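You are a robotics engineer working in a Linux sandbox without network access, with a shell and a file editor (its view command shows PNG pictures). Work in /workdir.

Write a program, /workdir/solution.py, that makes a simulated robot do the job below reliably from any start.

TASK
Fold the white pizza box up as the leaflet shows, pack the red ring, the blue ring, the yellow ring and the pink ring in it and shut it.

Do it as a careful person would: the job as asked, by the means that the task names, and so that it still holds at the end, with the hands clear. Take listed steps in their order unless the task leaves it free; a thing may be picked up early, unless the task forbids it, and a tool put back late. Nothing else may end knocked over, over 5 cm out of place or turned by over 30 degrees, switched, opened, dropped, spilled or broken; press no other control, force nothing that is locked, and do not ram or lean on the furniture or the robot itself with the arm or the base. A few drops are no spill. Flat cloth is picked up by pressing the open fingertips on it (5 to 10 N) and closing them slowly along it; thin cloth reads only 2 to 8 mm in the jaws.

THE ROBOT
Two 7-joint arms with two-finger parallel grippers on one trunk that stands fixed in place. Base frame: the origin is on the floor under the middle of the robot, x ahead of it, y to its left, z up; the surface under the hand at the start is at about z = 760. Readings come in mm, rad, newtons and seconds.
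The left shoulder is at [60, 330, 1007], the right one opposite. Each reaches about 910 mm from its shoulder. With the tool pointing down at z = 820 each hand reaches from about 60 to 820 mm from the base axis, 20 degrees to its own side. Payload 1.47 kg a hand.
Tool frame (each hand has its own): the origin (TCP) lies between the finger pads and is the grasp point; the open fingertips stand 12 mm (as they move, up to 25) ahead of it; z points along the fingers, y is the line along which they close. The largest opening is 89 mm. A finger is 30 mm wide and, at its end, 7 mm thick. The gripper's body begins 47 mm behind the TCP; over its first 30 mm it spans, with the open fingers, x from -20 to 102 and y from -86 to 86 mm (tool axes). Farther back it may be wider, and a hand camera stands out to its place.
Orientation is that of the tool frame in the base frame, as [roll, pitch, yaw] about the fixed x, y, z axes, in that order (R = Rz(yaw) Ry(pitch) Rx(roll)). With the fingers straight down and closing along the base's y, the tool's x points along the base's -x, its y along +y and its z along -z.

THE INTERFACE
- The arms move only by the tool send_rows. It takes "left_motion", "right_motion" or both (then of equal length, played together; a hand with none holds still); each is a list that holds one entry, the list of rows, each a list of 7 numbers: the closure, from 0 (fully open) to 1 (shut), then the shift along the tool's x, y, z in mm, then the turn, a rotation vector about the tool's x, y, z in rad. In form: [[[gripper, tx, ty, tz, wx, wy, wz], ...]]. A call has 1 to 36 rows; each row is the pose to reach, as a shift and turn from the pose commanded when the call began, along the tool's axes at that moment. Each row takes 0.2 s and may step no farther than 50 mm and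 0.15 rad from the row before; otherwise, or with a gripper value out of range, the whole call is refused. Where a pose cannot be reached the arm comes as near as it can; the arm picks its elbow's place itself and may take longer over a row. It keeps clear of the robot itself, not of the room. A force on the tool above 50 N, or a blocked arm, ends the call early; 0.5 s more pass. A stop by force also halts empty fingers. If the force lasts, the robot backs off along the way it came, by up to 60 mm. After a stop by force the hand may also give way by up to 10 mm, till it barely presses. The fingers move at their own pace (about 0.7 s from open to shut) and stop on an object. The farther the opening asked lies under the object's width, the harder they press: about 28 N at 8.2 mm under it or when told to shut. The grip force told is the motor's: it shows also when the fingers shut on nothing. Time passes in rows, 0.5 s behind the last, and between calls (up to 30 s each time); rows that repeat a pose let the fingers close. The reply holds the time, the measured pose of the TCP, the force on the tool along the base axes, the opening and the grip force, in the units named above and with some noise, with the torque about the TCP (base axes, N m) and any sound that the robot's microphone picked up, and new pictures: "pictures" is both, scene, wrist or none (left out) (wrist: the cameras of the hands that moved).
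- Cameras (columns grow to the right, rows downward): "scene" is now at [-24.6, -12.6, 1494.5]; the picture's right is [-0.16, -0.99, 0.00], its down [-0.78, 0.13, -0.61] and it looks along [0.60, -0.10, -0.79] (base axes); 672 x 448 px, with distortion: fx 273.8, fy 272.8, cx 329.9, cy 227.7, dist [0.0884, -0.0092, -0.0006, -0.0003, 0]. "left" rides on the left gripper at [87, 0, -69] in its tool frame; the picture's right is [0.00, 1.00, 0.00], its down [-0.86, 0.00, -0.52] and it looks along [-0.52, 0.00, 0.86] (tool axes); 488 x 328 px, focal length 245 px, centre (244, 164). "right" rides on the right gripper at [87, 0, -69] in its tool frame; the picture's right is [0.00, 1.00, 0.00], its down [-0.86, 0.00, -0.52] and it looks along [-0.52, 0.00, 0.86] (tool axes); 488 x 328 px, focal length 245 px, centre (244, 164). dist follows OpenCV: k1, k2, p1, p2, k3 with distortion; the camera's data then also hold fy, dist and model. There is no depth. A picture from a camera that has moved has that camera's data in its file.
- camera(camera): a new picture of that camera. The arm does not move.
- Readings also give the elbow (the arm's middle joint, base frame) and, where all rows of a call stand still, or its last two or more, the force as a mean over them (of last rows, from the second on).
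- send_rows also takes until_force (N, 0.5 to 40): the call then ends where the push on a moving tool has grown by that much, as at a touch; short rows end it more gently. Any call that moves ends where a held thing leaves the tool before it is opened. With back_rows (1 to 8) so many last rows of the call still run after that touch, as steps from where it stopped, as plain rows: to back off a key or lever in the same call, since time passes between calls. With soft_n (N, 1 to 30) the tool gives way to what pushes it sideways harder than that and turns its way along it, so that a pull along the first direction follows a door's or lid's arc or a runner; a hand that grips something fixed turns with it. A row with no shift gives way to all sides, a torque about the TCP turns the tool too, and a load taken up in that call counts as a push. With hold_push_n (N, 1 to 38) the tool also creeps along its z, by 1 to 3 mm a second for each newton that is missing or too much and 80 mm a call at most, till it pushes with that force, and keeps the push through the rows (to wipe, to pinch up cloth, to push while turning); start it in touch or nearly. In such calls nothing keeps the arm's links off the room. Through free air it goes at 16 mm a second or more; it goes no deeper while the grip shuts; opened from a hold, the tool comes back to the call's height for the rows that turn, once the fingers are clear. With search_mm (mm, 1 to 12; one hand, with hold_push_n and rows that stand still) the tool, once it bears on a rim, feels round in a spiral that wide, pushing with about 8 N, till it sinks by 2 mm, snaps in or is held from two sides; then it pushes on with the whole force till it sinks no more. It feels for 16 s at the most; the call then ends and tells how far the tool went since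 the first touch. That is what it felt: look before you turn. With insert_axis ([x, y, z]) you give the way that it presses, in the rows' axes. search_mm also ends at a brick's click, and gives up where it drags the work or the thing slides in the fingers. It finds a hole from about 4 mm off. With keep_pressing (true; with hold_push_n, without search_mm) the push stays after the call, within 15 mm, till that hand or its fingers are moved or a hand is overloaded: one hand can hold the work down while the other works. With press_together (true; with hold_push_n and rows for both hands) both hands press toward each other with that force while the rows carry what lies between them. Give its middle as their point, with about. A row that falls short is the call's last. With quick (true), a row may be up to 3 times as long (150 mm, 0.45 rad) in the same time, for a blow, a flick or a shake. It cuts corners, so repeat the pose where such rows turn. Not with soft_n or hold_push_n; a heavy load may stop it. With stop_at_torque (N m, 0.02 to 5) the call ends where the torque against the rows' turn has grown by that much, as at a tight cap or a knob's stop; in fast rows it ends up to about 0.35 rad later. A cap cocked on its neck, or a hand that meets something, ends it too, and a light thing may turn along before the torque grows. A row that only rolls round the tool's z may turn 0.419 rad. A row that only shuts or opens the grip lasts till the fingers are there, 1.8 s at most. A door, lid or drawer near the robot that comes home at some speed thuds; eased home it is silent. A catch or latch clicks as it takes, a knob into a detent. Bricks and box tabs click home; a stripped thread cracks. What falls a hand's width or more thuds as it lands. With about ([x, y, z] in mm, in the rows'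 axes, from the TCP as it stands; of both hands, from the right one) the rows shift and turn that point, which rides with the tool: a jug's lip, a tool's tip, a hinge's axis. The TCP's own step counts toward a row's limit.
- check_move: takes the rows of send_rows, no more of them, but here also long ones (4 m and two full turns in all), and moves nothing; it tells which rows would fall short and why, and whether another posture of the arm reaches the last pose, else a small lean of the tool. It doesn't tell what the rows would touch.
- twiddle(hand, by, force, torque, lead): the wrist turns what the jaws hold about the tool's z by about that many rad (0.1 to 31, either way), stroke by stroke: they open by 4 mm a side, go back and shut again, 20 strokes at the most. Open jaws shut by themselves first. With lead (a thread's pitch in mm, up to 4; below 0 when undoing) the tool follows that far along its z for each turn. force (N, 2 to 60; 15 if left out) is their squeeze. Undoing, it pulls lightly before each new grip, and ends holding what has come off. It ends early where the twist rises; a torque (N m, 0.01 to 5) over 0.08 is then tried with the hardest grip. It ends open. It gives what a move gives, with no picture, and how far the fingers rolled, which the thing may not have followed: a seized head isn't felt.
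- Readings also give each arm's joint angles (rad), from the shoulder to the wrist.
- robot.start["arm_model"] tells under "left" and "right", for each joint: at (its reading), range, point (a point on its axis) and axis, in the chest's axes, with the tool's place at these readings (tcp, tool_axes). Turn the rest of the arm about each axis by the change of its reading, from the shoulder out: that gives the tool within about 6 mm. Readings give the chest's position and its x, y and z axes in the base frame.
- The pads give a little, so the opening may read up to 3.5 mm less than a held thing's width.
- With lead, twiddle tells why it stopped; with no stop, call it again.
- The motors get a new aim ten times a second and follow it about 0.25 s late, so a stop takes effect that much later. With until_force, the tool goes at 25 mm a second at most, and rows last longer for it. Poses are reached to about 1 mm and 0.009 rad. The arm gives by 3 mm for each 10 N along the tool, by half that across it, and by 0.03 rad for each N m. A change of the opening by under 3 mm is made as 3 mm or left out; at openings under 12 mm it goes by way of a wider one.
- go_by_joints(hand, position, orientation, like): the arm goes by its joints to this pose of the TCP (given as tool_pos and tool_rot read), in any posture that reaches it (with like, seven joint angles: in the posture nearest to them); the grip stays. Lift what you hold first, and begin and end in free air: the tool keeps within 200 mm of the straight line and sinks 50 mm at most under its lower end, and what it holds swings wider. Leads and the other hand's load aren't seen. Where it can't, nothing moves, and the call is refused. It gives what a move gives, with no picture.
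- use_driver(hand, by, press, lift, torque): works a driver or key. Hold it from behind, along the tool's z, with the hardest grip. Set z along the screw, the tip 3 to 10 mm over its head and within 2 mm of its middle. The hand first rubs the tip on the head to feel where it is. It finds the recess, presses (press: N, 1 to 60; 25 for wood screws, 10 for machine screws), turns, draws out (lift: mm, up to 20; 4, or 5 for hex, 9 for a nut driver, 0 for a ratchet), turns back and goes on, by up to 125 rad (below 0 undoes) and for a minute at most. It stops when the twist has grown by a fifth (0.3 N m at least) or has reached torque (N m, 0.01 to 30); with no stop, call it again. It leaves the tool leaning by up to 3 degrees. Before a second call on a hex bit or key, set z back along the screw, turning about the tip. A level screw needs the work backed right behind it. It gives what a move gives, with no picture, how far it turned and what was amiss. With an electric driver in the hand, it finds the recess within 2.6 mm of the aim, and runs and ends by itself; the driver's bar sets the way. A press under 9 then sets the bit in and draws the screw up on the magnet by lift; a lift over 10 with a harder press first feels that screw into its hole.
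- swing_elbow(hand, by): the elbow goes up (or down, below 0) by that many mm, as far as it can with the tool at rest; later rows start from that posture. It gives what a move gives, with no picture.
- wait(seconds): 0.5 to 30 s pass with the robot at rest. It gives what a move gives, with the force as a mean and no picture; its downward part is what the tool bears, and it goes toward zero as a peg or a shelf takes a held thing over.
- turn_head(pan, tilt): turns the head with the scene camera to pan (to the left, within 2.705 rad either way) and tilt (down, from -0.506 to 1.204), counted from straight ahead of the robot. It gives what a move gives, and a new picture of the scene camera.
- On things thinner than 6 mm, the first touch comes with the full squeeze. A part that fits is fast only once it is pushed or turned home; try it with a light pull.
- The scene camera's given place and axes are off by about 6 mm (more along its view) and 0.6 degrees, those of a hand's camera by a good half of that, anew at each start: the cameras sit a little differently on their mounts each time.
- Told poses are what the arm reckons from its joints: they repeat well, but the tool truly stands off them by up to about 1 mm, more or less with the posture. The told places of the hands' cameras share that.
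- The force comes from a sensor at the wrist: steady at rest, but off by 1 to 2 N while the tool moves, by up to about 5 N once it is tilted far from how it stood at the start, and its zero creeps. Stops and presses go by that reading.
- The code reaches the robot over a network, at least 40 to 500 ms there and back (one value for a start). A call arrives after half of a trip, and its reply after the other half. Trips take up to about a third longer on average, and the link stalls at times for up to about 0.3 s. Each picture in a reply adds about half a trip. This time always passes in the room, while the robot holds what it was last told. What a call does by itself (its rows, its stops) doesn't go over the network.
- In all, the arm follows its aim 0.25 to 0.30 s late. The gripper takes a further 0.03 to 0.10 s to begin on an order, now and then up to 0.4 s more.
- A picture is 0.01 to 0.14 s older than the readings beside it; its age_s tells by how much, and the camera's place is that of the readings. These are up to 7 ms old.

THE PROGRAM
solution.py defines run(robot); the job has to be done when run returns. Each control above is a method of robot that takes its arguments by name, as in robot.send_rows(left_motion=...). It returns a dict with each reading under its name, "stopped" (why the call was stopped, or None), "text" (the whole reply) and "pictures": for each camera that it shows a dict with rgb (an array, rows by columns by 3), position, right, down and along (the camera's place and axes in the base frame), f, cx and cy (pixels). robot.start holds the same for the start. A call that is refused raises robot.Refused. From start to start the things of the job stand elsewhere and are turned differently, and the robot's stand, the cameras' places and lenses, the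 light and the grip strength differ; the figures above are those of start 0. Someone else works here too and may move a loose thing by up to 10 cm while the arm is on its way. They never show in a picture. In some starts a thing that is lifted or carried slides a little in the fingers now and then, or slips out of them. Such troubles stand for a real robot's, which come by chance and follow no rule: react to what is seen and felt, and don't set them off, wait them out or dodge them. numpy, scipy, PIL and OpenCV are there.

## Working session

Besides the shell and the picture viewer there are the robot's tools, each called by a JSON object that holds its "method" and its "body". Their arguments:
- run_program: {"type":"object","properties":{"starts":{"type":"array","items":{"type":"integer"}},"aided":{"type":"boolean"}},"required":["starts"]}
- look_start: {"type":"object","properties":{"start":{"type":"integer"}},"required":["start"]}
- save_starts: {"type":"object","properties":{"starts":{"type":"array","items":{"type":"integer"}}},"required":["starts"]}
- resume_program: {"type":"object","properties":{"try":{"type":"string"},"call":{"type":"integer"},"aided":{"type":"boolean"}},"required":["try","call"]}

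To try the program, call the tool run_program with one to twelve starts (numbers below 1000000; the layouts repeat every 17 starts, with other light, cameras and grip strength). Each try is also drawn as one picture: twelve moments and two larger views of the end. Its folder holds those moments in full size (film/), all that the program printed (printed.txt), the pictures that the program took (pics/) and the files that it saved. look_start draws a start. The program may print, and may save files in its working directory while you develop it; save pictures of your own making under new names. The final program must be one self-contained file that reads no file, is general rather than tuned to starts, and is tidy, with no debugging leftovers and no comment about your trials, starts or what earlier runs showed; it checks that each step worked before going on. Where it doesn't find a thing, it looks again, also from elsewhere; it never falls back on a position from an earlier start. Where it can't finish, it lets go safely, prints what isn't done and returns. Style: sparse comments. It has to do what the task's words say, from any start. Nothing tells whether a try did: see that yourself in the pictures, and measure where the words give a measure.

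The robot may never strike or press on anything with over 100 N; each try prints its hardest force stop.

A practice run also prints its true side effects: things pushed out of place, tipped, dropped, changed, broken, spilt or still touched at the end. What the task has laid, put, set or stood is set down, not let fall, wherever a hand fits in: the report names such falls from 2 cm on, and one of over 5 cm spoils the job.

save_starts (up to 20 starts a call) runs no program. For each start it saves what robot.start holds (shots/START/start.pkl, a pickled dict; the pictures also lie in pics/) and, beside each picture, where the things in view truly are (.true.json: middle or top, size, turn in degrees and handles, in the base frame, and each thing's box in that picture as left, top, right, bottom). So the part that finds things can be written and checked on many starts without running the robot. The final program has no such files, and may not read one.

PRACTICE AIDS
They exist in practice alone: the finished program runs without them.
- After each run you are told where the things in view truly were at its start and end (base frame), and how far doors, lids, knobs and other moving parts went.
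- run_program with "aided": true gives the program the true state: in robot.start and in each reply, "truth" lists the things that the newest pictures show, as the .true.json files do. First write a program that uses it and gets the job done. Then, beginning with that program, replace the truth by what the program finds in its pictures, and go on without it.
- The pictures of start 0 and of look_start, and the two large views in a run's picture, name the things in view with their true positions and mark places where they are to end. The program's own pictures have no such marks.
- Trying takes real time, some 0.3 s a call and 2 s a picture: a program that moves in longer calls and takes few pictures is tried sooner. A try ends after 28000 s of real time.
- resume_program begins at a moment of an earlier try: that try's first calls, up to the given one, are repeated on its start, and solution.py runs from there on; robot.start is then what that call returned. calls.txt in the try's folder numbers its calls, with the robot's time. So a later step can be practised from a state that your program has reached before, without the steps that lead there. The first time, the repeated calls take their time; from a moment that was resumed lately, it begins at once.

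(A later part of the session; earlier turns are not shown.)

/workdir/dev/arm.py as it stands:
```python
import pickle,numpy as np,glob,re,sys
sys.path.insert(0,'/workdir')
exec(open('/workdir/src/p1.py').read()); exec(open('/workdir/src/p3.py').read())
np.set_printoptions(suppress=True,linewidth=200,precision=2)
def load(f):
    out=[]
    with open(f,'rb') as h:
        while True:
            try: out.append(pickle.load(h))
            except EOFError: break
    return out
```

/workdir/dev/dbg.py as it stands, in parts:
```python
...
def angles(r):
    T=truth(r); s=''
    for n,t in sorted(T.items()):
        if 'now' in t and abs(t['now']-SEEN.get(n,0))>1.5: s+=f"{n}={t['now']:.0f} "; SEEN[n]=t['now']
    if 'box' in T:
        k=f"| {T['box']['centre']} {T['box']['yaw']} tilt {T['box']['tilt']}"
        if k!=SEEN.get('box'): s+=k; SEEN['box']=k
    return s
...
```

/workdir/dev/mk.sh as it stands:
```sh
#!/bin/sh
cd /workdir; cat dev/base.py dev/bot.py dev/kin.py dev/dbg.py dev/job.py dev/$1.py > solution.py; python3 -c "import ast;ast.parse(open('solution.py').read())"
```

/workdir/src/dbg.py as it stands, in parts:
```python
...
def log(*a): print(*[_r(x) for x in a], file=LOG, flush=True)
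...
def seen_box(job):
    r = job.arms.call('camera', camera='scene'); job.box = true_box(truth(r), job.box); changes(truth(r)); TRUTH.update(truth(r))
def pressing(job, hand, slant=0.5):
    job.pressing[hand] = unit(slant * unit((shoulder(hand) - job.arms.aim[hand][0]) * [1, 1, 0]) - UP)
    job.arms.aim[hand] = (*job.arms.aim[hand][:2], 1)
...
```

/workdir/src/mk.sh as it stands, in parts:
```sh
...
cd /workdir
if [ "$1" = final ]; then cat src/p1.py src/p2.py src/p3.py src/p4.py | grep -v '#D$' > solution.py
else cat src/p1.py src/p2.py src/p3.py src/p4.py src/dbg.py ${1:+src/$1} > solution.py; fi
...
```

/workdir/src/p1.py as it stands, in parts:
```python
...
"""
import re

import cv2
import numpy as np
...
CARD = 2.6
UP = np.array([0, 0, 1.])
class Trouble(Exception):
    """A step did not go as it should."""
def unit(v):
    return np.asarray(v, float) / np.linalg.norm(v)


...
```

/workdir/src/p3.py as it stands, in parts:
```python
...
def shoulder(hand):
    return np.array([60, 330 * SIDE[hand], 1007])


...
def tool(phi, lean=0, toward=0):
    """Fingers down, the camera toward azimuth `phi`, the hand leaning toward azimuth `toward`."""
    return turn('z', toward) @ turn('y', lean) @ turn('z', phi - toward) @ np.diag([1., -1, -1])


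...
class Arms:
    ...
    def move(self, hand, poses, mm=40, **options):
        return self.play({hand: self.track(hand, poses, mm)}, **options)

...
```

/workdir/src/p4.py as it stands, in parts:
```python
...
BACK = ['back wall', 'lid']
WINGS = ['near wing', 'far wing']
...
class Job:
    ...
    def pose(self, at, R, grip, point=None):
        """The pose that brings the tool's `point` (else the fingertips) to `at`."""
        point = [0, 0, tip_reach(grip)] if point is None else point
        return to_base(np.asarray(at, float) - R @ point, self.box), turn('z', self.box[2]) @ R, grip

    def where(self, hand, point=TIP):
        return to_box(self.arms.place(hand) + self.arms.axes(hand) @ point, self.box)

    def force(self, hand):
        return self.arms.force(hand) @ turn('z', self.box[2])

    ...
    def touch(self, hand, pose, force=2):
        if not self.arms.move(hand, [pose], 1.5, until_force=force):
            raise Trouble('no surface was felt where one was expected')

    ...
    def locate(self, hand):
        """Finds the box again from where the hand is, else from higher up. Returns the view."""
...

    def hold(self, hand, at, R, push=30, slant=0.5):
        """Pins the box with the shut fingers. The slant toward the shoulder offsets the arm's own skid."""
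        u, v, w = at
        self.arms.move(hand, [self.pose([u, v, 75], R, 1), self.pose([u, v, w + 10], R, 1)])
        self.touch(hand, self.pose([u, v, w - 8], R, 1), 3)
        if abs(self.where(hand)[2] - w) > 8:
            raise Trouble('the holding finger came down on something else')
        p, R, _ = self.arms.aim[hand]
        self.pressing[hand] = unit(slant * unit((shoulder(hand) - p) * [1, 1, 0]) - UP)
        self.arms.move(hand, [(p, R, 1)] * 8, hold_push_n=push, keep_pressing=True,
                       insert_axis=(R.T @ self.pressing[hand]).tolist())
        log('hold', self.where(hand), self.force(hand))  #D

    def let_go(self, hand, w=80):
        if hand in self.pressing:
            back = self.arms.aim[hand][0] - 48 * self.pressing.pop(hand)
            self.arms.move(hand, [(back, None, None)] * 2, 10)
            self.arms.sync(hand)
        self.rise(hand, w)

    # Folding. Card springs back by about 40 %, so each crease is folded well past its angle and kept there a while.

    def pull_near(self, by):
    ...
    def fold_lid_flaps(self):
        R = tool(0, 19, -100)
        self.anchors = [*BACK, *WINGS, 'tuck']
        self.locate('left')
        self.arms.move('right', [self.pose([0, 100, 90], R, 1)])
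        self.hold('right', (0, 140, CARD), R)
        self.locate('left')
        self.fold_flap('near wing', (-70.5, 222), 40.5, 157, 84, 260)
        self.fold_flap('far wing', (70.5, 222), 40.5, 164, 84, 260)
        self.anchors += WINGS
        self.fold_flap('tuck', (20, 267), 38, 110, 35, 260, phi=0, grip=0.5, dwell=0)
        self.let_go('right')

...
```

View /workdir/runs/046_start42/film.png

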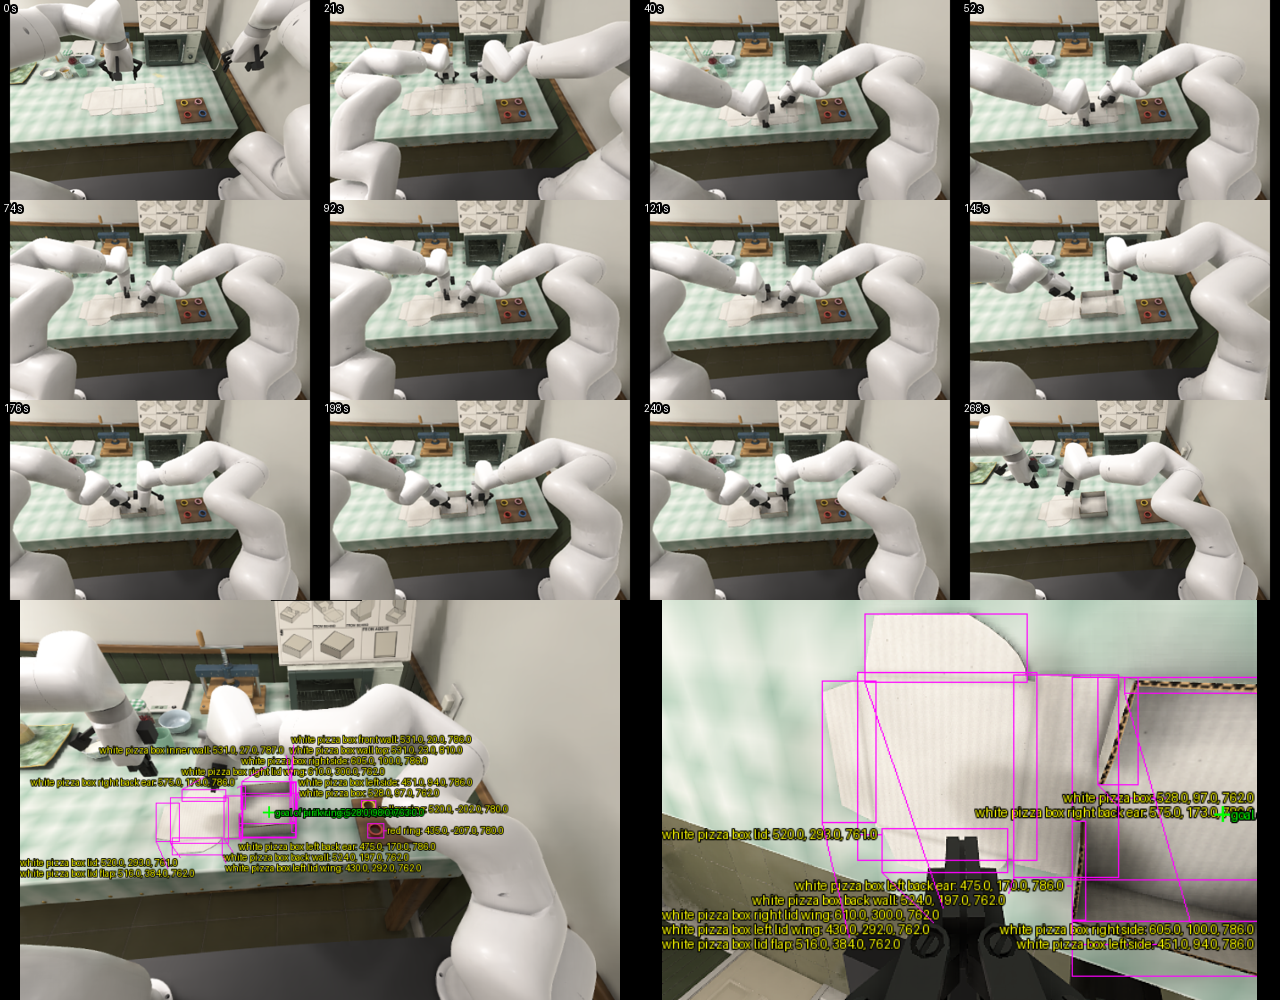

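```bash
cd /workdir; cat > /tmp/a.py <<'E'
exec(open('/workdir/dev/arm.py').read())
for d in sorted(glob.glob('runs/046_start*')):
    L=load(d+'/arms.pkl')
    print(d)
    for (n0,_,a),(n,name,r) in zip(L,L[1:]):
        for h in ('left','right'):
            if r[h+'_contact_force'][2]>17 and a[h+'_contact_force'][2]<8 or (d.endswith('42') and n==112 and h=='right'):
                R0,R1=(Rot.from_euler('xyz',x[h+'_tool_rot']) for x in (a,r))
                print('  ',n,h[0],np.array(r[h+'_contact_force']),'tilt',np.degrees((R1*R0.inv()).magnitude()).round(1),'dq',np.array(r[h+'_joint angles'])-a[h+'_joint angles'], 'dist',np.linalg.norm((np.array(r[h+'_tool_pos'])-shoulder(h))[:2]).round())
E
python3 /tmp/a.py | head -70
```

```text
runs/046_start34
   17 r [ 4.5  4.7 30.2] tilt 2.3 dq [-0.03 -0.01  0.04  0.03  0.06 -0.05 -0.07] dist 585.0
   65 l [ 3.7 -4.1 31.6] tilt 1.8 dq [-0.02  0.    0.02  0.01  0.06 -0.02 -0.07] dist 504.0
   116 r [ 6.   7.3 26.2] tilt 2.8 dq [-0.02 -0.03  0.03  0.07  0.03 -0.09 -0.04] dist 708.0
   173 r [ 3.7  4.4 30.2] tilt 2.4 dq [-0.03 -0.01  0.03  0.04  0.04 -0.06 -0.06] dist 629.0
   258 r [-1.7  0.9 22.8] tilt 1.2 dq [-0.01  0.    0.01  0.02  0.03 -0.03 -0.04] dist 568.0
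runs/046_start36
   13 r [ 2.5  4.  31.5] tilt 2.2 dq [-0.04  0.01  0.04  0.03  0.02 -0.07 -0.04] dist 574.0
   61 l [ 2.3 -4.1 31.7] tilt 1.6 dq [-0.02  0.    0.01  0.01  0.05 -0.02 -0.06] dist 478.0
   105 r [ 5.6  9.  25.6] tilt 3.2 dq [-0.02 -0.03  0.02  0.08  0.02 -0.11 -0.02] dist 721.0
   156 r [ 3.2  5.  29.9] tilt 2.3 dq [-0.03 -0.    0.03  0.04  0.02 -0.07 -0.04] dist 622.0
   235 r [-4.   0.2 24. ] tilt 1.1 dq [-0.01  0.    0.02  0.01  0.03 -0.03 -0.03] dist 552.0
runs/046_start37
   17 r [ 2.   2.3 32.8] tilt 1.8 dq [-0.03  0.01  0.02  0.03  0.01 -0.05 -0.03] dist 561.0
   65 l [ 1.7 -3.8 31.9] tilt 1.7 dq [-0.02  0.    0.02  0.01  0.06 -0.02 -0.07] dist 510.0
   113 r [ 5.4  6.  27.1] tilt 2.8 dq [-0.02 -0.02  0.02  0.07  0.01 -0.09 -0.02] dist 691.0
   164 r [ 4.4  6.  29.8] tilt 1.7 dq [ 0.   -0.01  0.    0.02 -0.   -0.04 -0.01] dist 608.0
   249 r [-2.5 -0.2 23. ] tilt 1.1 dq [-0.01  0.    0.01  0.01  0.02 -0.02 -0.03] dist 545.0
runs/046_start38
   17 r [ 0.8  1.7 33.8] tilt 1.7 dq [-0.03  0.01  0.03  0.02  0.03 -0.05 -0.05] dist 541.0
   65 l [ 1.6 -3.5 32.6] tilt 1.9 dq [-0.02  0.    0.03  0.01  0.06 -0.03 -0.07] dist 526.0
   111 r [ 3.3  5.1 28.8] tilt 2.7 dq [-0.02 -0.01  0.02  0.06  0.01 -0.09 -0.02] dist 672.0
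   162 r [ 3.2  3.2 31.4] tilt 2.2 dq [-0.03 -0.    0.03  0.03  0.03 -0.06 -0.04] dist 589.0
   243 r [-2.9  1.6 22.9] tilt 0.9 dq [-0.01  0.    0.01  0.01  0.02 -0.02 -0.03] dist 526.0
runs/046_start39
   13 r [ 0.2  3.5 33.2] tilt 2.0 dq [-0.04  0.01  0.04  0.03  0.02 -0.05 -0.04] dist 565.0
   61 l [ 3.1 -4.1 31.3] tilt 1.7 dq [-0.02  0.    0.02  0.01  0.05 -0.01 -0.07] dist 483.0
   108 r [ 4.6  6.8 27.3] tilt 2.8 dq [-0.02 -0.02  0.02  0.06  0.01 -0.09 -0.02] dist 703.0
   159 r [ 3.2  4.3 30.3] tilt 2.2 dq [-0.03 -0.    0.04  0.04  0.03 -0.07 -0.04] dist 613.0
   234 r [-1.8  0.  23.1] tilt 1.2 dq [-0.01  0.    0.02  0.01  0.03 -0.03 -0.03] dist 546.0
runs/046_start40
   17 r [ 2.9  4.8 30. ] tilt 2.2 dq [-0.04 -0.    0.04  0.03  0.05 -0.05 -0.06] dist 596.0
   65 l [ 2.4 -4.4 31.6] tilt 1.5 dq [-0.02  0.    0.02  0.01  0.04 -0.02 -0.06] dist 494.0
   113 r [ 5.4  8.1 25.7] tilt 3.0 dq [-0.02 -0.03  0.02  0.08  0.02 -0.1  -0.03] dist 729.0
   176 r [ 4.2  6.3 29. ] tilt 2.2 dq [-0.02 -0.01  0.02  0.04  0.03 -0.06 -0.04] dist 643.0
   251 r [-2.   0.2 23.1] tilt 1.2 dq [-0.01 -0.    0.02  0.01  0.03 -0.03 -0.03] dist 577.0
runs/046_start41
   13 r [ 0.5  2.3 32.4] tilt 2.1 dq [-0.04  0.01  0.04  0.03  0.02 -0.06 -0.04] dist 569.0
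   61 l [ 0.6 -3.1 32.8] tilt 1.6 dq [-0.02  0.    0.01  0.01  0.04 -0.02 -0.05] dist 483.0
   109 r [ 5.5  6.7 26. ] tilt 3.0 dq [-0.02 -0.02  0.02  0.08  0.01 -0.1  -0.02] dist 721.0
   160 r [ 2.8  3.8 31.1] tilt 2.1 dq [-0.02 -0.    0.03  0.03  0.02 -0.06 -0.04] dist 621.0
   238 r [-2.4 -0.2 23.5] tilt 1.2 dq [-0.02  0.01  0.02  0.01  0.02 -0.03 -0.03] dist 552.0
runs/046_start42
   17 r [ 4.4  4.9 29.7] tilt 2.3 dq [-0.03 -0.    0.04  0.03  0.05 -0.06 -0.07] dist 598.0
   65 l [ 2.4 -3.1 31.2] tilt 1.8 dq [-0.02  0.    0.02  0.01  0.05 -0.02 -0.06] dist 506.0
   112 r [ 0.1 -0.9  0.3] tilt 3.1 dq [-0.02 -0.04  0.03  0.09  0.03 -0.1  -0.04] dist 726.0
runs/046_start43
   17 r [ 3.1  4.2 30.5] tilt 2.4 dq [-0.04 -0.    0.05  0.03  0.05 -0.06 -0.07] dist 599.0
   65 l [ 2.6 -2.4 31.4] tilt 1.6 dq [-0.02  0.    0.02  0.01  0.05 -0.02 -0.06] dist 504.0
   112 r [ 7.5  7.5 25.5] tilt 3.2 dq [-0.01 -0.04  0.02  0.1   0.02 -0.11 -0.03] dist 740.0
   163 r [ 4.3  5.2 28.9] tilt 2.6 dq [-0.03 -0.01  0.04  0.05  0.04 -0.08 -0.06] dist 648.0
   250 r [-0.4  1.  21.9] tilt 1.1 dq [-0.01  0.    0.01  0.01  0.02 -0.03 -0.03] dist 582.0
runs/046_start44
   17 r [ 3.1  4.1 30.4] tilt 2.0 dq [-0.03 -0.    0.04  0.02  0.06 -0.04 -0.07] dist 565.0
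   71 l [ 2.7 -4.1 31.1] tilt 1.8 dq [-0.02  0.    0.02  0.01  0.05 -0.02 -0.07] dist 515.0
   121 r [ 5.4  6.2 27.6] tilt 2.7 dq [-0.02 -0.02  0.03  0.06  0.03 -0.09 -0.04] dist 695.0
   172 r [ 3.3  4.9 29.3] tilt 2.3 dq [-0.03 -0.01  0.04  0.04  0.04 -0.06 -0.06] dist 613.0
   253 r [-3.1  0.4 23.5] tilt 1.1 dq [-0.01  0.    0.01  0.01  0.03 -0.03 -0.03] dist 549.0
runs/046_start46
   17 r [ 1.6  3.4 31.6] tilt 2.1 dq [-0.03 -0.    0.04  0.03  0.04 -0.05 -0.06] dist 597.0
   65 l [ 1.6 -2.6 32.6] tilt 1.8 dq [-0.02  0.    0.02  0.01  0.06 -0.02 -0.07] dist 506.0
   111 r [ 5.7  7.9 26.4] tilt 3.0 dq [-0.02 -0.03  0.02  0.08  0.02 -0.1  -0.03] dist 718.0
   162 r [ 4.1  3.5 29.1] tilt 2.4 dq [-0.02 -0.01  0.03  0.04  0.03 -0.07 -0.04] dist 641.0
   254 r [-0.6 -0.7 22.3] tilt 1.1 dq [-0.01  0.    0.01  0.02  0.02 -0.03 -0.02] dist 581.0
runs/046_start47
   17 r [ 3.3  4.6 30.3] tilt 2.1 dq [-0.03 -0.    0.04  0.03  0.04 -0.05 -0.06] dist 599.0
   65 l [ 2.7 -3.8 32. ] tilt 1.9 dq [-0.02  0.    0.02  0.01  0.06 -0.02 -0.07] dist 506.0
   111 r [ 6.1  7.4 26.1] tilt 2.9 dq [-0.02 -0.03  0.03  0.08  0.02 -0.1  -0.03] dist 721.0
   168 r [ 4.4  4.8 28.7] tilt 2.2 dq [-0.02 -0.01  0.03  0.04  0.03 -0.06 -0.04] dist 642.0
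   243 r [-0.7  0.  22.4] tilt 1.2 dq [-0.01  0.    0.01  0.02  0.02 -0.03 -0.03] dist 582.0
```

```bash
cd /workdir; python3 dev/sum.py runs/046_* 2>&1 | cut -c1-260 | head -120
```

```text
046_start34 
  find blank 0s#0: cal True [144,100,189,198] [144,100,189,198] 
  fold side 16s#8: u8 u10 u11 nw=87 u9 u8 u10 fw=86 
  fold ears 115s#48: nw=84 fw=82 fbe=88 nbe=88 nw=86 fw=83 ffe=87 nfe=85 
  lock front 186s#76: u7 u6 u8 R13N r22@14 r21@16 r20@17 r20@17 r19@17 r17@17 r15@16 r9@15 r9@12 r9@8 <note 105 ['heard: click,click']> r9@4 
  fold wings 271s#111: u8 u10 u11 nw=89 u9 u0 u9 u9 u9 fw=92 u9 u10 u11 t=50 
  raise lid 404s#170: raised2.9 bw=35 
  pack rings 445s#189: g0/16.7/40.7 g0/16.7/40.0 g0/16.5/40.3 g0/16.8/40.0 <in box {'red': [27.8,32.7,17.0],'blue': [-32.4,32.3,17.0],'yellow': [29.9,-24.6,17.0],'pin> 
  shut lid 555s#255: lever51.5 167:6N 173:3N 185:5N shutTrue
046_start36 
  find blank 0s#0: cal True [139,99,192,206] [139,99,192,206] 
  fold side 17s#8: u9 u9 u11 nw=87 u9 u10 u10 fw=85 
  fold ears 115s#44: nw=86 fw=83 fbe=91 nbe=90 nw=86 fw=83 ffe=88 nfe=86 
  lock front 194s#72: u8 u5 u7 R12N r22@9 r9@10 r9@8 <note 94 ['heard: click,click']> r9@5 
  fold wings 271s#100: u8 u9 u10 nw=90 u9 u8 u10 fw=92 u8 u9 u10 t=52 
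  raise lid 410s#153: raised2.8 bw=38 
  pack rings 457s#172: g0/15.8/41.3 g0/15.7/41.3 g0/15.8/41.3 g0/15.8/41.3 <in box {'red': [30.3,30.0,17.0],'blue': [-29.8,28.8,17.0],'yellow': [29.6,-25.8,17.0],'pin> 
  shut lid 576s#232: lever56.2 167:4N 173:4N 185:4N shutTrue
046_start37 
  find blank 0s#0: cal True [131,100,137,208] [135,100,190,211] 
  fold side 16s#8: u9 u12 u12 nw=87 u9 u9 u9 fw=86 
  fold ears 109s#48: nw=87 fw=84 fbe=88 nbe=87 nw=86 fw=84 ffe=86 nfe=87 
  lock front 178s#76: u7 u5 u6 R13N r22@16 r20@17 r10@18 r9@15 r9@13 r9@11 <note 102 ['heard: click,click']> r9@9 
  fold wings 253s#108: u8 u11 u11 nw=91 u9 u9 u9 fw=93 u9 u10 u11 t=49 
  raise lid 372s#161: raised2.9 bw=37 
  pack rings 413s#180: g0/16.2/41.1 g0/16.3/41.1 g0/16.0/41.1 g0/16.3/41.1 <in box {'red': [30.0,28.5,17.0],'blue': [-31.5,28.5,17.0],'yellow': [28.5,-25.5,17.0],'pin> 
  shut lid 520s#246: lever56.9 167:6N 173:4N 185:5N shutTrue
046_start38 
  find blank 0s#0: cal True [147,102,190,202] [147,102,190,202] 
  fold side 17s#8: u9 u10 u11 nw=87 u10 u9 u9 fw=86 
  fold ears 121s#48: nw=86 fw=84 fbe=90 nbe=89 nw=86 fw=85 ffe=87 nfe=88 
  lock front 199s#76: u8 u5 u8 R12N r22@14 r10@16 r9@13 r10@10 r9@8 <note 100 ['heard: click,click']> r9@5 
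  fold wings 279s#106: u8 u9 u10 nw=91 u10 u9 u10 fw=94 u9 u10 u11 t=52 
  raise lid 410s#159: raised2.9 bw=38 
  pack rings 458s#178: g0/16.3/40.0 g30/16.4/40.0 g0/16.1/40.0 g0/16.5/40.0 <in box {'red': [30.0,30.1,17.0],'blue': [-28.6,30.1,17.0],'yellow': [29.8,-25.5,17.0],'pin> 
  shut lid 579s#240: lever53.3 167:6N 173:5N 185:5N shutTrue
046_start39 
  find blank 0s#0: cal True [150,101,194,205] [150,101,194,205] 
  fold side 18s#8: u8 u11 u11 nw=88 u9 u9 u9 fw=85 
  fold ears 106s#44: nw=87 fw=82 fbe=89 nbe=88 nw=88 fw=83 ffe=87 nfe=84 
  lock front 179s#72: u7 u5 u7 R13N r22@15 r17@17 r9@15 r9@13 r9@11 <note 97 ['heard: click,click']> r9@8 
  fold wings 254s#103: u8 u9 u10 nw=91 u9 u9 u9 fw=93 u10 u10 u11 t=51 
  raise lid 376s#156: raised2.9 bw=38 
  pack rings 417s#175: g0/16.4/40.0 g0/16.5/40.0 g0/16.3/40.0 g0/16.4/40.0 <in box {'red': [29.3,32.1,17.0],'blue': [-27.7,30.9,17.0],'yellow': [30.5,-23.4,17.0],'pin> 
  shut lid 519s#231: LOCr(43/62 ) lever53.4 167:6N 173:4N 185:4N shutTrue
046_start40 
  find blank 0s#0: cal True [150,102,189,168] [150,102,189,168] 
  fold side 17s#8: u9 u10 u11 nw=88 u10 u9 u10 fw=85 
  fold ears 123s#48: nw=86 fw=82 fbe=90 nbe=89 nw=87 fw=84 ffe=86 nfe=86 
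  lock front 201s#76: u7 u6 u7 R12N r22@15 r13@17 r9@15 r9@12 r9@8 r9@5 <note 101 ['heard: click,click']> r10@13 
  fold wings 286s#108: u8 u1 u8 u10 u11 nw=91 u9 u0 u11 u10 u10 fw=92 u9 u11 u11 t=51 
  raise lid 447s#173: raised3.1 bw=38 
  pack rings 492s#192: g0/16.3/40.0 g0/16.2/40.0 g0/16.3/40.0 g0/16.3/40.0 <in box {'red': [28.8,29.7,17.0],'blue': [-29.7,30.3,17.0],'yellow': [29.7,-25.8,17.0],'pin> 
  shut lid 608s#248: lever58.7 167:4N 173:2N 185:4N shutTrue
046_start41 
  find blank 0s#0: cal True [158,99,190,167] [158,99,190,167] 
  fold side 15s#8: u8 u10 u12 nw=86 u9 u10 u10 fw=85 
  fold ears 100s#44: nw=84 fw=83 fbe=88 nbe=88 nw=86 fw=84 ffe=88 nfe=86 
  lock front 168s#72: u7 u6 u8 R13N r21@12 r10@13 r9@11 r9@9 r9@6 <note 98 ['heard: click,click']> r10@15 
  fold wings 245s#104: u8 u10 u11 nw=88 u9 u9 u9 fw=92 u9 u10 u11 t=50 
  raise lid 364s#157: raised3.1 bw=37 
  pack rings 404s#176: g0/16.7/41.2 g0/16.8/41.2 g0/16.7/41.2 g0/16.6/41.2 <in box {'red': [30.1,28.9,17.0],'blue': [-27.3,28.7,17.0],'yellow': [28.4,-25.6,17.0],'pin> 
  shut lid 505s#235: lever53.6 167:5N 173:3N 185:5N shutTrue
046_start42 
  find blank 0s#0: cal True [136,101,193,207] [136,103,193,207] 
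  fold side 15s#8: u9 u11 u11 nw=87 u9 u9 u9 fw=84 
  fold ears 111s#48: nw=86 fw=81 fbe=89 nbe=88 nw=87 fw=82 ffe=89 nfe=86 
  lock front 179s#76: u7 u6 u7 R9N r21@9 r9@9 r9@7 r9@4 <note 101 ['heard: click,click']> r10@14 
  fold wings 252s#107: <note 112 ['row 8 (right hand): the arm was blocked (hand on something outside);> <GAVE UP row 8 (right hand): the arm was blocked (hand on s>
046_start43 
  find blank 0s#0: cal True [145,101,191,184] [145,101,191,184] 
  fold side 18s#8: u8 u10 u11 nw=87 u9 u9 u10 fw=85 
  fold ears 123s#48: nw=86 fw=84 fbe=90 nbe=89 nw=87 fw=83 ffe=89 nfe=84 
  lock front 201s#76: u7 u5 u6 R13N r22@12 r10@12 r9@9 r9@6 <note 101 ['heard: click,click']> r9@14 
  fold wings 280s#107: u8 u10 u11 nw=91 u9 u9 u10 fw=93 u9 u10 u10 t=51 
  raise lid 412s#160: raised3.3 bw=38 
  pack rings 457s#179: g0/16.4/41.1 g0/16.5/41.1 g0/16.4/41.1 g0/16.2/41.1 <in box {'red': [30.0,32.9,17.0],'blue': [-31.6,33.1,17.0],'yellow': [29.6,-22.7,17.0],'pin> 
  shut lid 586s#247: lever55.7 167:4N 173:3N 185:3N shutTrue
046_start44 
  find blank 0s#0: cal True [135,101,191,198] [135,101,191,199] 
  fold side 16s#8: u9 u10 u11 nw=87 u9 u8 u9 fw=85 
  fold ears 114s#48: nw=87 fw=83 fbe=0 nbe=89 nw=87 fw=82 fbe=94 nw=86 fw=82 ffe=87 nfe=87 
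  lock front 199s#82: u7 u5 u6 R12N r22@13 r20@15 r17@16 r9@14 r9@11 r9@8 r9@4 <note 109 ['heard: click,click']> r10@14 
  fold wings 282s#116: u8 u10 u11 nw=92 u8 u8 u9 fw=93 u8 u10 u11 t=50 
  raise lid 408s#169: raised2.8 bw=38 
  pack rings 450s#188: g45/16.5/40.0 g0/16.6/40.4 g0/16.6/40.8 g0/16.6/40.8 <in box {'red': [27.0,33.0,17.0],'blue': [-30.1,34.5,17.0],'yellow': [28.5,-22.5,17.0],'pin> 
  shut lid 560s#250: lever53.8 167:5N 173:4N 185:5N shutTrue
046_start46 
  find blank 0s#0: cal True [145,96,189,198] [145,96,189,198] 
  fold side 18s#8: u8 u10 u11 nw=87 u10 u9 u10 fw=85 
  fold ears 119s#48: nw=86 fw=82 fbe=89 nbe=89 nw=88 fw=84 ffe=88 nfe=84 
  lock front 191s#76: u7 u6 u8 R13N r21@12 r9@12 r9@9 r9@7 <note 100 ['heard: click,click']> r10@14 
  fold wings 268s#106: u8 u10 u11 nw=90 u9 u9 u9 fw=92 u9 u10 u11 t=51 
  raise lid 396s#159: raised3.2 bw=38 
  pack rings 438s#178: g0/16.6/40.8 g0/16.4/41.3 g0/16.4/0.0 <in box {'red': [29.6,33.9,17.0],'blue': [-30.7,32.3,17.0]}> g0/16.4/40.0 g-15/16.4/40.8 <in box {'red': [29.6,33.9,17.0],'blue': [-30.7,32.3,17.0],'yellow': [31.5,-21.9,17.0],'pin> 
  shut lid 570s#251: lever51.4 167:5N 173:4N 185:4N shutTrue
046_start47 
  find blank 0s#0: cal True [142,102,190,195] [142,102,190,196] 
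  fold side 16s#8: u8 u10 u11 nw=88 u9 u9 u9 fw=85 
  fold ears 112s#48: nw=86 fw=83 fbe=91 nbe=89 nw=88 fw=82 ffe=88 nfe=85 
  lock front 184s#76: u7 u6 u9 R12N r22@15 r17@17 r9@15 r9@11 r9@8 <note 100 ['heard: click,click']> r9@4 
  fold wings 258s#106: u8 u9 u11 nw=90 u8 u0 u10 u8 u9 fw=90 u9 u11 u11 t=51 
  raise lid 390s#165: raised3.3 bw=37 
  pack rings 431s#184: g0/16.6/41.1 g0/16.8/41.1 g0/16.4/41.1 g0/16.4/41.1 <in box {'red': [29.0,32.8,17.0],'blue': [-28.1,31.8,17.0],'yellow': [30.2,-22.9,17.0],'pin> 
  shut lid 530s#240: lever54.5 167:5N 173:2N 185:5N shutTrue
```

```bash
cd /workdir; python3 - <<'E'
s=open('src/p4.py').read()
old=s[s.index("    def hold(self"):s.index("    def let_go(self")]
new='''    def hold(self, hand, at, R, push=30, slant=0.5):
        """Pins the box with the shut fingers."""
        u, v, w = at
        self.arms.move(hand, [self.pose([u, v, 75], R, 1), self.pose([u, v, w + 10], R, 1)])
        self.touch(hand, self.pose([u, v, w - 8], R, 1), 3)
        if abs(self.where(hand)[2] - w) > 8:
            raise Trouble('the holding finger came down on something else')
        self.bear_down(hand, push, slant)
        log('hold', self.where(hand), self.force(hand))  #D

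    def bear_down(self, hand, push, slant):
        """The slant toward the shoulder offsets the arm's own skid. A push that is stopped is tried more lightly."""
        p, R, _ = self.arms.aim[hand]
        self.pressing[hand] = unit(slant * unit((shoulder(hand) - p) * [1, 1, 0]) - UP)
        for share in (1, 0.85, 0.7):
            with suppress(Trouble):
                self.arms.move(hand, [(p, R, 1)] * 8, hold_push_n=share * push, keep_pressing=True,
                               insert_axis=(R.T @ self.pressing[hand]).tolist())
                return
        raise Trouble('the box could not be held down')

'''
s=s.replace(old,new).replace("self.hold('right', (0, 140, CARD), R)","self.hold('right', (0, 140, CARD), R, slant=0.3)")
open('src/p4.py','w').write(s)
s=open('src/p1.py').read().replace("import re\n","import re\nfrom contextlib import suppress\n")
open('src/p1.py','w').write(s)
E
cat > src/x3.py <<'E'

def resume(job, todo):
    global CHEAT
    CHEAT = True
    seen_box(job)
    a = job.arms
    a.aim['right'] = (*a.aim['right'][:2], 1)
    job.angles.update({'front wall': 90, 'ridge': 80, 'inner wall': 100, 'near wall': 89, 'far wall': 89, 'far back ear': 88, 'near back ear': 88, 'far front ear': 88, 'near front ear': 88})
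    job.anchors = [*BACK, *WINGS, 'tuck']
    R = tool(0, 19, -100)
    job.bear_down('right', 25.5, 0.5); log('again', job.where('right'), job.force('right'), a.last['right_joint angles'])
    job.let_go('right')
    for push, slant in ((38, 0.6), (30, 0.3), (30, 0.15)):
        job.hold('right', (0, 140, CARD), R, push, slant); log(push, slant, a.last['right_joint angles'])
        job.locate('left')
        job.let_go('right')
    return todo[4:5]
E
cat src/mk.sh; src/mk.sh x3.py; cat src/x2.py | head -30
```

```text
#!/bin/sh
# mk.sh [extra.py] -> dev build;  mk.sh final -> tidy build
cd /workdir
if [ "$1" = final ]; then cat src/p1.py src/p2.py src/p3.py src/p4.py | grep -v '#D$' > solution.py
else cat src/p1.py src/p2.py src/p3.py src/p4.py src/dbg.py ${1:+src/$1} > solution.py; fi
python3 -c "import ast;ast.parse(open('solution.py').read())"
DROPS = [(22, 14), (-8, 22)]
def resume(job, todo):
    global CHEAT
    CHEAT = True
    seen_box(job); job.anchors = [*WALLS, 'front wall', 'ridge']
    job.angles.update({n: 89 for n in PANELS if 'ear' in n})
    job.angles.update({'front wall': 90, 'ridge': 80, 'inner wall': 100, 'near wall': 89, 'far wall': 89, 'back wall': 38, 'near wing': 90, 'far wing': 90, 'tuck': 49})
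    job.arms.aim['left'] = (*job.arms.aim['left'][:2], 1); job.arms.aim['right'] = (*job.arms.aim['right'][:2], 1)
    carry, n = job.carry, [0]
    def dropping(u, v, phi):
        n[0] += 1
        if n[0] not in (3, 5): return carry(u, v, phi)
        a = job.arms; du, dv = DROPS.pop(0)
        a.move('right', [(a.aim['right'][0] + UP * (68 - job.where('right')[2]), None, None), job.pose([du, dv, 68], tool(phi / 2), 1)], 30)
        a.move('right', [(None, None, 0.4)] * 4); a.move('right', [(None, None, 1)] * 4)
        r = a.call('camera', camera='right'); T = truth(r); T.update(truth(a.call('camera', camera='scene')))
        log('DROPPED', du, dv, {k[0]: to_box(x['centre'], job.box).round().tolist() for k, x in T.items() if k.endswith('ring')})
        raise Trouble('test drop')
    job.carry = dropping
    return todo[6:]
```

{"method": "resume_program", "body": {"try": "046_start42", "call": 112, "aided": true}}

```text
start 42: the program ran to its end; ended at 425 s after 86 calls; force stops 0; side effects: none; picture: runs/047_start42/film.png
truly, at the start (base frame, mm): white pizza box middle [598.0, 98.0, 761.0], turned 2.0 degrees; red ring middle [435.0, -207.0, 780.0], turned -87.0 degrees; white pizza box inside top [598.0, 100.0, 763.0], turned 2.0 degrees; blue ring middle [440.0, -292.0, 780.0], turned -87.0 degrees; yellow ring middle [520.0, -202.0, 780.0], turned -87.0 degrees; pink ring middle [524.0, -287.0, 780.0], turned -87.0 degrees; white pizza box left side middle [498.0, 94.0, 761.0], turned to 0.0 degrees (shut 90.0, open 0.0); white pizza box left back ear middle [494.0, 195.0, 761.0], turned to 0.0 degrees (shut 90.0, open 0.0); white pizza box left front ear middle [501.0, -8.0, 761.0], turned to -0.0 degrees (shut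 90.0, open 0.0); white pizza box back wall middle [595.0, 199.0, 761.0], turned to -0.0 degrees (shut 90.0, open 0.0); white pizza box front wall middle [602.0, -3.0, 761.0], turned to -0.0 degrees (shut 90.0, open 0.0); napkin ring board middle [480.0, -247.0, 766.0], turned -87.0 degrees; white pizza box wall top middle [603.0, -30.0, 761.0], turned to -0.0 degrees (shut 90.0, open 0.0); white pizza box left lid wing middle [501.0, 294.0, 761.0], turned to 0.0 degrees (shut 90.0, open 0.0); white pizza box inner wall middle [604.0, -57.0, 761.0], turned to -0.0 degrees (shut 90.0, open 0.0); white pizza box right side middle [699.0, 102.0, 761.0], turned to 0.0 degrees (shut 90.0, open 0.0)
truly, at the end (base frame, mm): white pizza box middle [526.0, 95.0, 762.0], turned 2.0 degrees; red ring middle [435.0, -207.0, 780.0], turned -87.0 degrees; white pizza box inside top [526.0, 97.0, 763.0], turned 2.0 degrees; blue ring middle [440.0, -292.0, 780.0], turned -87.0 degrees; yellow ring middle [520.0, -202.0, 780.0], turned -87.0 degrees; pink ring middle [524.0, -287.0, 780.0], turned -87.0 degrees; white pizza box left back ear middle [474.0, 169.0, 786.0], turned to 84.7 degrees (shut 90.0, open 0.0); white pizza box right back ear middle [574.0, 171.0, 786.0], turned to 87.0 degrees (shut 90.0, open 0.0); white pizza box back wall middle [523.0, 196.0, 762.0], turned to -0.0 degrees (shut 90.0, open 0.0); white pizza box left lid wing middle [447.0, 292.0, 780.0], turned to 89.3 degrees (shut 90.0, open 0.0); white pizza box right lid wing middle [590.0, 297.0, 780.0], turned to 93.5 degrees (shut 90.0, open 0.0); white pizza box lid middle [519.0, 291.0, 761.0], turned to 0.0 degrees (shut 90.0, open 0.0); white pizza box lid flap middle [517.0, 375.0, 777.0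], turned to 51.1 degrees (shut 90.0, open 0.0); white pizza box left side middle [449.0, 92.0, 786.0], turned to 88.7 degrees (shut 90.0, open 0.0); white pizza box right side middle [603.0, 98.0, 786.0], turned to 88.7 degrees (shut 90.0, open 0.0); white pizza box wall top middle [529.0, 22.0, 810.0], turned to 80.3 degrees (shut 90.0, open 0.0)
truly, parts that move: white pizza box left side turns from 90 (shut) to 0 (open) degrees: 0 at the start, 0 to 145.2 on the way, 88.7 at the end; white pizza box left back ear turns from 90 (shut) to 0 (open) degrees: 0 at the start, -25.1 to 147.7 on the way, 84.7 at the end; white pizza box left front ear turns from 90 (shut) to 0 (open) degrees: -0 at the start, -25.2 to 149.4 on the way, 89.6 at the end; white pizza box back wall turns from 90 (shut) to 0 (open) degrees: -0 at the start, -0.2 to 0.2 on the way, -0 at the end; white pizza box front wall turns from 90 (shut) to 0 (open) degrees: -0 at the start, -0 to 90.7 on the way, 89.5 at the end; white pizza box wall top turns from 90 (shut) to 0 (open) degrees: -0 at the start, -0 to 98.6 on the way, 80.3 at the end; white pizza box left lid wing turns from 90 (shut) to 0 (open) degrees: 0 at the start, 0 to 150.8 on the way, 89.3 at the end; white pizza box inner wall turns from 90 (shut) to 0 (open) degrees: -0 at the start, -0 to 107.4 on the way, 98.7 at the end
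```

```bash
cd /workdir; cut -c1-200 runs/047_start42/log.txt | head -70
```

```text
again [0.5, 143.5, 3.3] [4.5, 5.4, 22.6] [0.806, 0.874, 0.061, 1.415, 0.337, 0.506, 0.529]
ASTRAY right [-8.1, -10.4, -28.4] [1.0, 0.1, -1.9]
   note 8 ['stopped in row 8 (right hand): the arm was blocked (hand on something outside); the commanded pose is now the ']
   note 9 ['stopped in row 8 (right hand): the arm was blocked (hand on something outside); the commanded pose is now the ']
hold [-1.1, 138.5, 3.0] [6.0, 7.4, 23.5]
38 0.6 [0.813, 0.881, 0.045, 1.375, 0.286, 0.585, 0.579]
  loc l False 50 93 [0.8, 0.2, 0.2] err [6.4, 0.7, 0.4] at [533.0, 95.3, 2.9] 
ASTRAY right [-10.3, -12.3, -29.2] [0.4, 0.3, -1.7]
hold [-0.1, 139.9, 2.5] [-1.9, -3.1, 31.7]
30 0.3 [0.799, 0.888, 0.059, 1.363, 0.278, 0.604, 0.578]
  loc l False 44 94 [0.8, 0.2, 0.2] err [6.5, 0.6, 0.5] at [533.0, 95.5, 2.9] 
ASTRAY right [-6.8, -7.4, -33.4] [0.6, 0.1, -1.5]
hold [0.6, 139.7, 2.2] [-9.0, -13.0, 33.0]
30 0.2 [0.794, 0.904, 0.063, 1.325, 0.26, 0.642, 0.592]
  loc l False 46 94 [0.8, 0.2, 0.2] err [6.4, 0.6, 0.6] at [533.1, 95.7, 2.8] 
ASTRAY right [-3.2, -3.5, -31.3] [0.4, -0.3, -1.6]
== fold the wings and the tuck 304.0 28
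  loc l False 45 94 [0.8, 0.2, 0.2] err [6.5, 0.6, 0.7] at [533.3, 95.8, 2.9] ridge=80 
hold [0.7, 140.6, 2.5] [-2.4, -3.3, 30.8]
  loc l False 42 94 [0.8, 0.2, 0.2] err [6.3, 0.6, 0.6] at [533.1, 95.7, 2.9] 
in -0.4 [-111.7, 222.1, -1.4] [-8.9, -0.3, 4.3]
up 5.7 1.1 [-111.4, 221.9, 0.6] [-8.5, -0.3, -1.0]
up 5.7 1.1 [-108.7, 221.9, 11.0] [-9.4, 0.2, -2.3]
in -0.4 [-110.9, 221.2, -1.2] [-6.9, 1.2, 4.3]
up 5.7 1.1 [-109.2, 221.7, 5.3] [-10.5, 0.0, -1.5]
over [-0.4, -1.3, 3.2]
  loc l True 51 71 [0.8, 0.2, 0.2] err [4.1, 1.1, 0.2] at [530.4, 96.4, 1.9] near wing=89 
   angle near wing 100 0.6 89.4
in -1.1 [109.9, 221.4, 0.1] [10.0, -0.6, -1.0]
up 5.0 3.8 [109.8, 221.6, 2.3] [9.6, -0.5, -1.7]
up 5.0 3.8 [105.8, 222.1, 14.4] [11.0, -0.3, -1.4]
in -1.1 [109.5, 221.5, -1.1] [6.5, 0.1, 1.0]
up 5.0 3.8 [106.2, 221.7, 9.3] [10.8, -0.1, -1.4]
over [1.3, 0.2, 3.2]
  loc l True 41 50 [1.4, 0.2, 0.3] err [7.0, 1.5, 0.4] at [533.7, 97.1, 2.5] far wing=94 
   angle far wing 88 0.6 93.5
in -0.4 [20.6, 306.2, -0.8] [0.6, 9.5, 0.1]
up 5.3 3.2 [20.6, 305.9, 1.9] [1.4, 10.1, -0.9]
up 5.3 3.2 [20.6, 303.2, 13.3] [0.6, 11.1, -0.1]
in -0.4 [20.6, 305.8, -0.6] [-0.4, 8.2, 2.1]
up 5.3 3.2 [20.8, 303.7, 7.7] [1.2, 11.8, 0.1]
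over [1.5, 3.1, -0.2]
  loc l True 33 56 [1.0, 1.8, 0.3] err [8.2, 5.8, 2.4] at [534.8, 101.4, 4.3] tuck=51 
   angle tuck 50 0.6 51.2
ASTRAY right [-6.4, -8.1, -34.3] [0.6, 0.4, -1.9]
   end  [-0.1, -0.5, 0.4] {'r': [-101.0, -300.0, 20.0], 'b': [-99.0, -385.0, 20.0], 'y': [-16.0, -297.0, 20.0], 'p': [-15.0, -382.0, 20.0]}
```

```bash
cd /workdir; cat > /tmp/a.py <<'E'
exec(open('/workdir/dev/arm.py').read())
L=load('runs/047_start42/arms.pkl')
for (n0,_,a),(n,name,r) in zip(L,L[1:]):
    h='right'
    if n in (8,9,10) or r[h+'_contact_force'][2]>17 and a[h+'_contact_force'][2]<8:
        print(n,np.array(r[h+'_contact_force']),np.array(r[h+'_moment']),'dq',np.array(r[h+'_joint angles'])-a[h+'_joint angles'])
E
python3 /tmp/a.py; grep -c . runs/047_start42/calls.txt; sed -n 113,150p runs/047_start42/calls.txt | tr '\n' ';'
```

```text
8 [-0.2 -0.6  0.2] [0.07 0.05 0.05] dq [-0.03 -0.05  0.04  0.12  0.03 -0.14 -0.05]
9 [-0.6 -1.4  1. ] [0.1  0.06 0.04] dq [ 0.01  0.01 -0.01 -0.02 -0.01  0.03  0.01]
10 [ 5.7  7.6 23.5] [ 0.39  0.21 -0.09] dq [ 0.01  0.01 -0.01 -0.02 -0.01  0.01  0.01]
17 [-1.8 -3.2 31.7] [0.19 0.58 0.13] dq [-0.02 -0.01  0.02  0.05  0.02 -0.06 -0.03]
24 [ -8.5 -13.4  33. ] [-0.03  0.75  0.26] dq [-0.02  0.    0.02  0.01  0.01 -0.03 -0.02]
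33 [-2.3 -3.4 30.8] [0.19 0.52 0.11] dq [-0.02 -0.01  0.02  0.05  0.02 -0.07 -0.03]
198
113 261.9 s camera;114 264.2 s send_rows;115 266.0 s send_rows;116 267.1 s wait;117 268.0 s send_rows;118 269.4 s send_rows;119 271.8 s send_rows;120 274.5 s send_rows;121 277.2 s send_rows;122 279.4 s send_rows;123 279.5 s camera;124 281.4 s send_rows;125 282.4 s wait;126 283.4 s send_rows;127 284.8 s send_rows;128 287.1 s send_rows;129 289.3 s send_rows;130 289.4 s camera;131 291.3 s send_rows;132 292.3 s wait;133 293.3 s send_rows;134 294.7 s send_rows;135 297.0 s send_rows;136 299.2 s send_rows;137 299.3 s camera;138 301.9 s send_rows;139 303.0 s wait;140 304.0 s send_rows;141 304.0 s camera;142 305.9 s send_rows;143 307.4 s send_rows;144 309.8 s send_rows;145 312.0 s send_rows;146 312.1 s camera;147 314.6 s send_rows;148 317.5 s send_rows;149 319.1 s send_rows;150 320.5 s send_rows;
```

```bash
cd /workdir; src/mk.sh; cp src/*.py bak/
```

```text
(no output)
```

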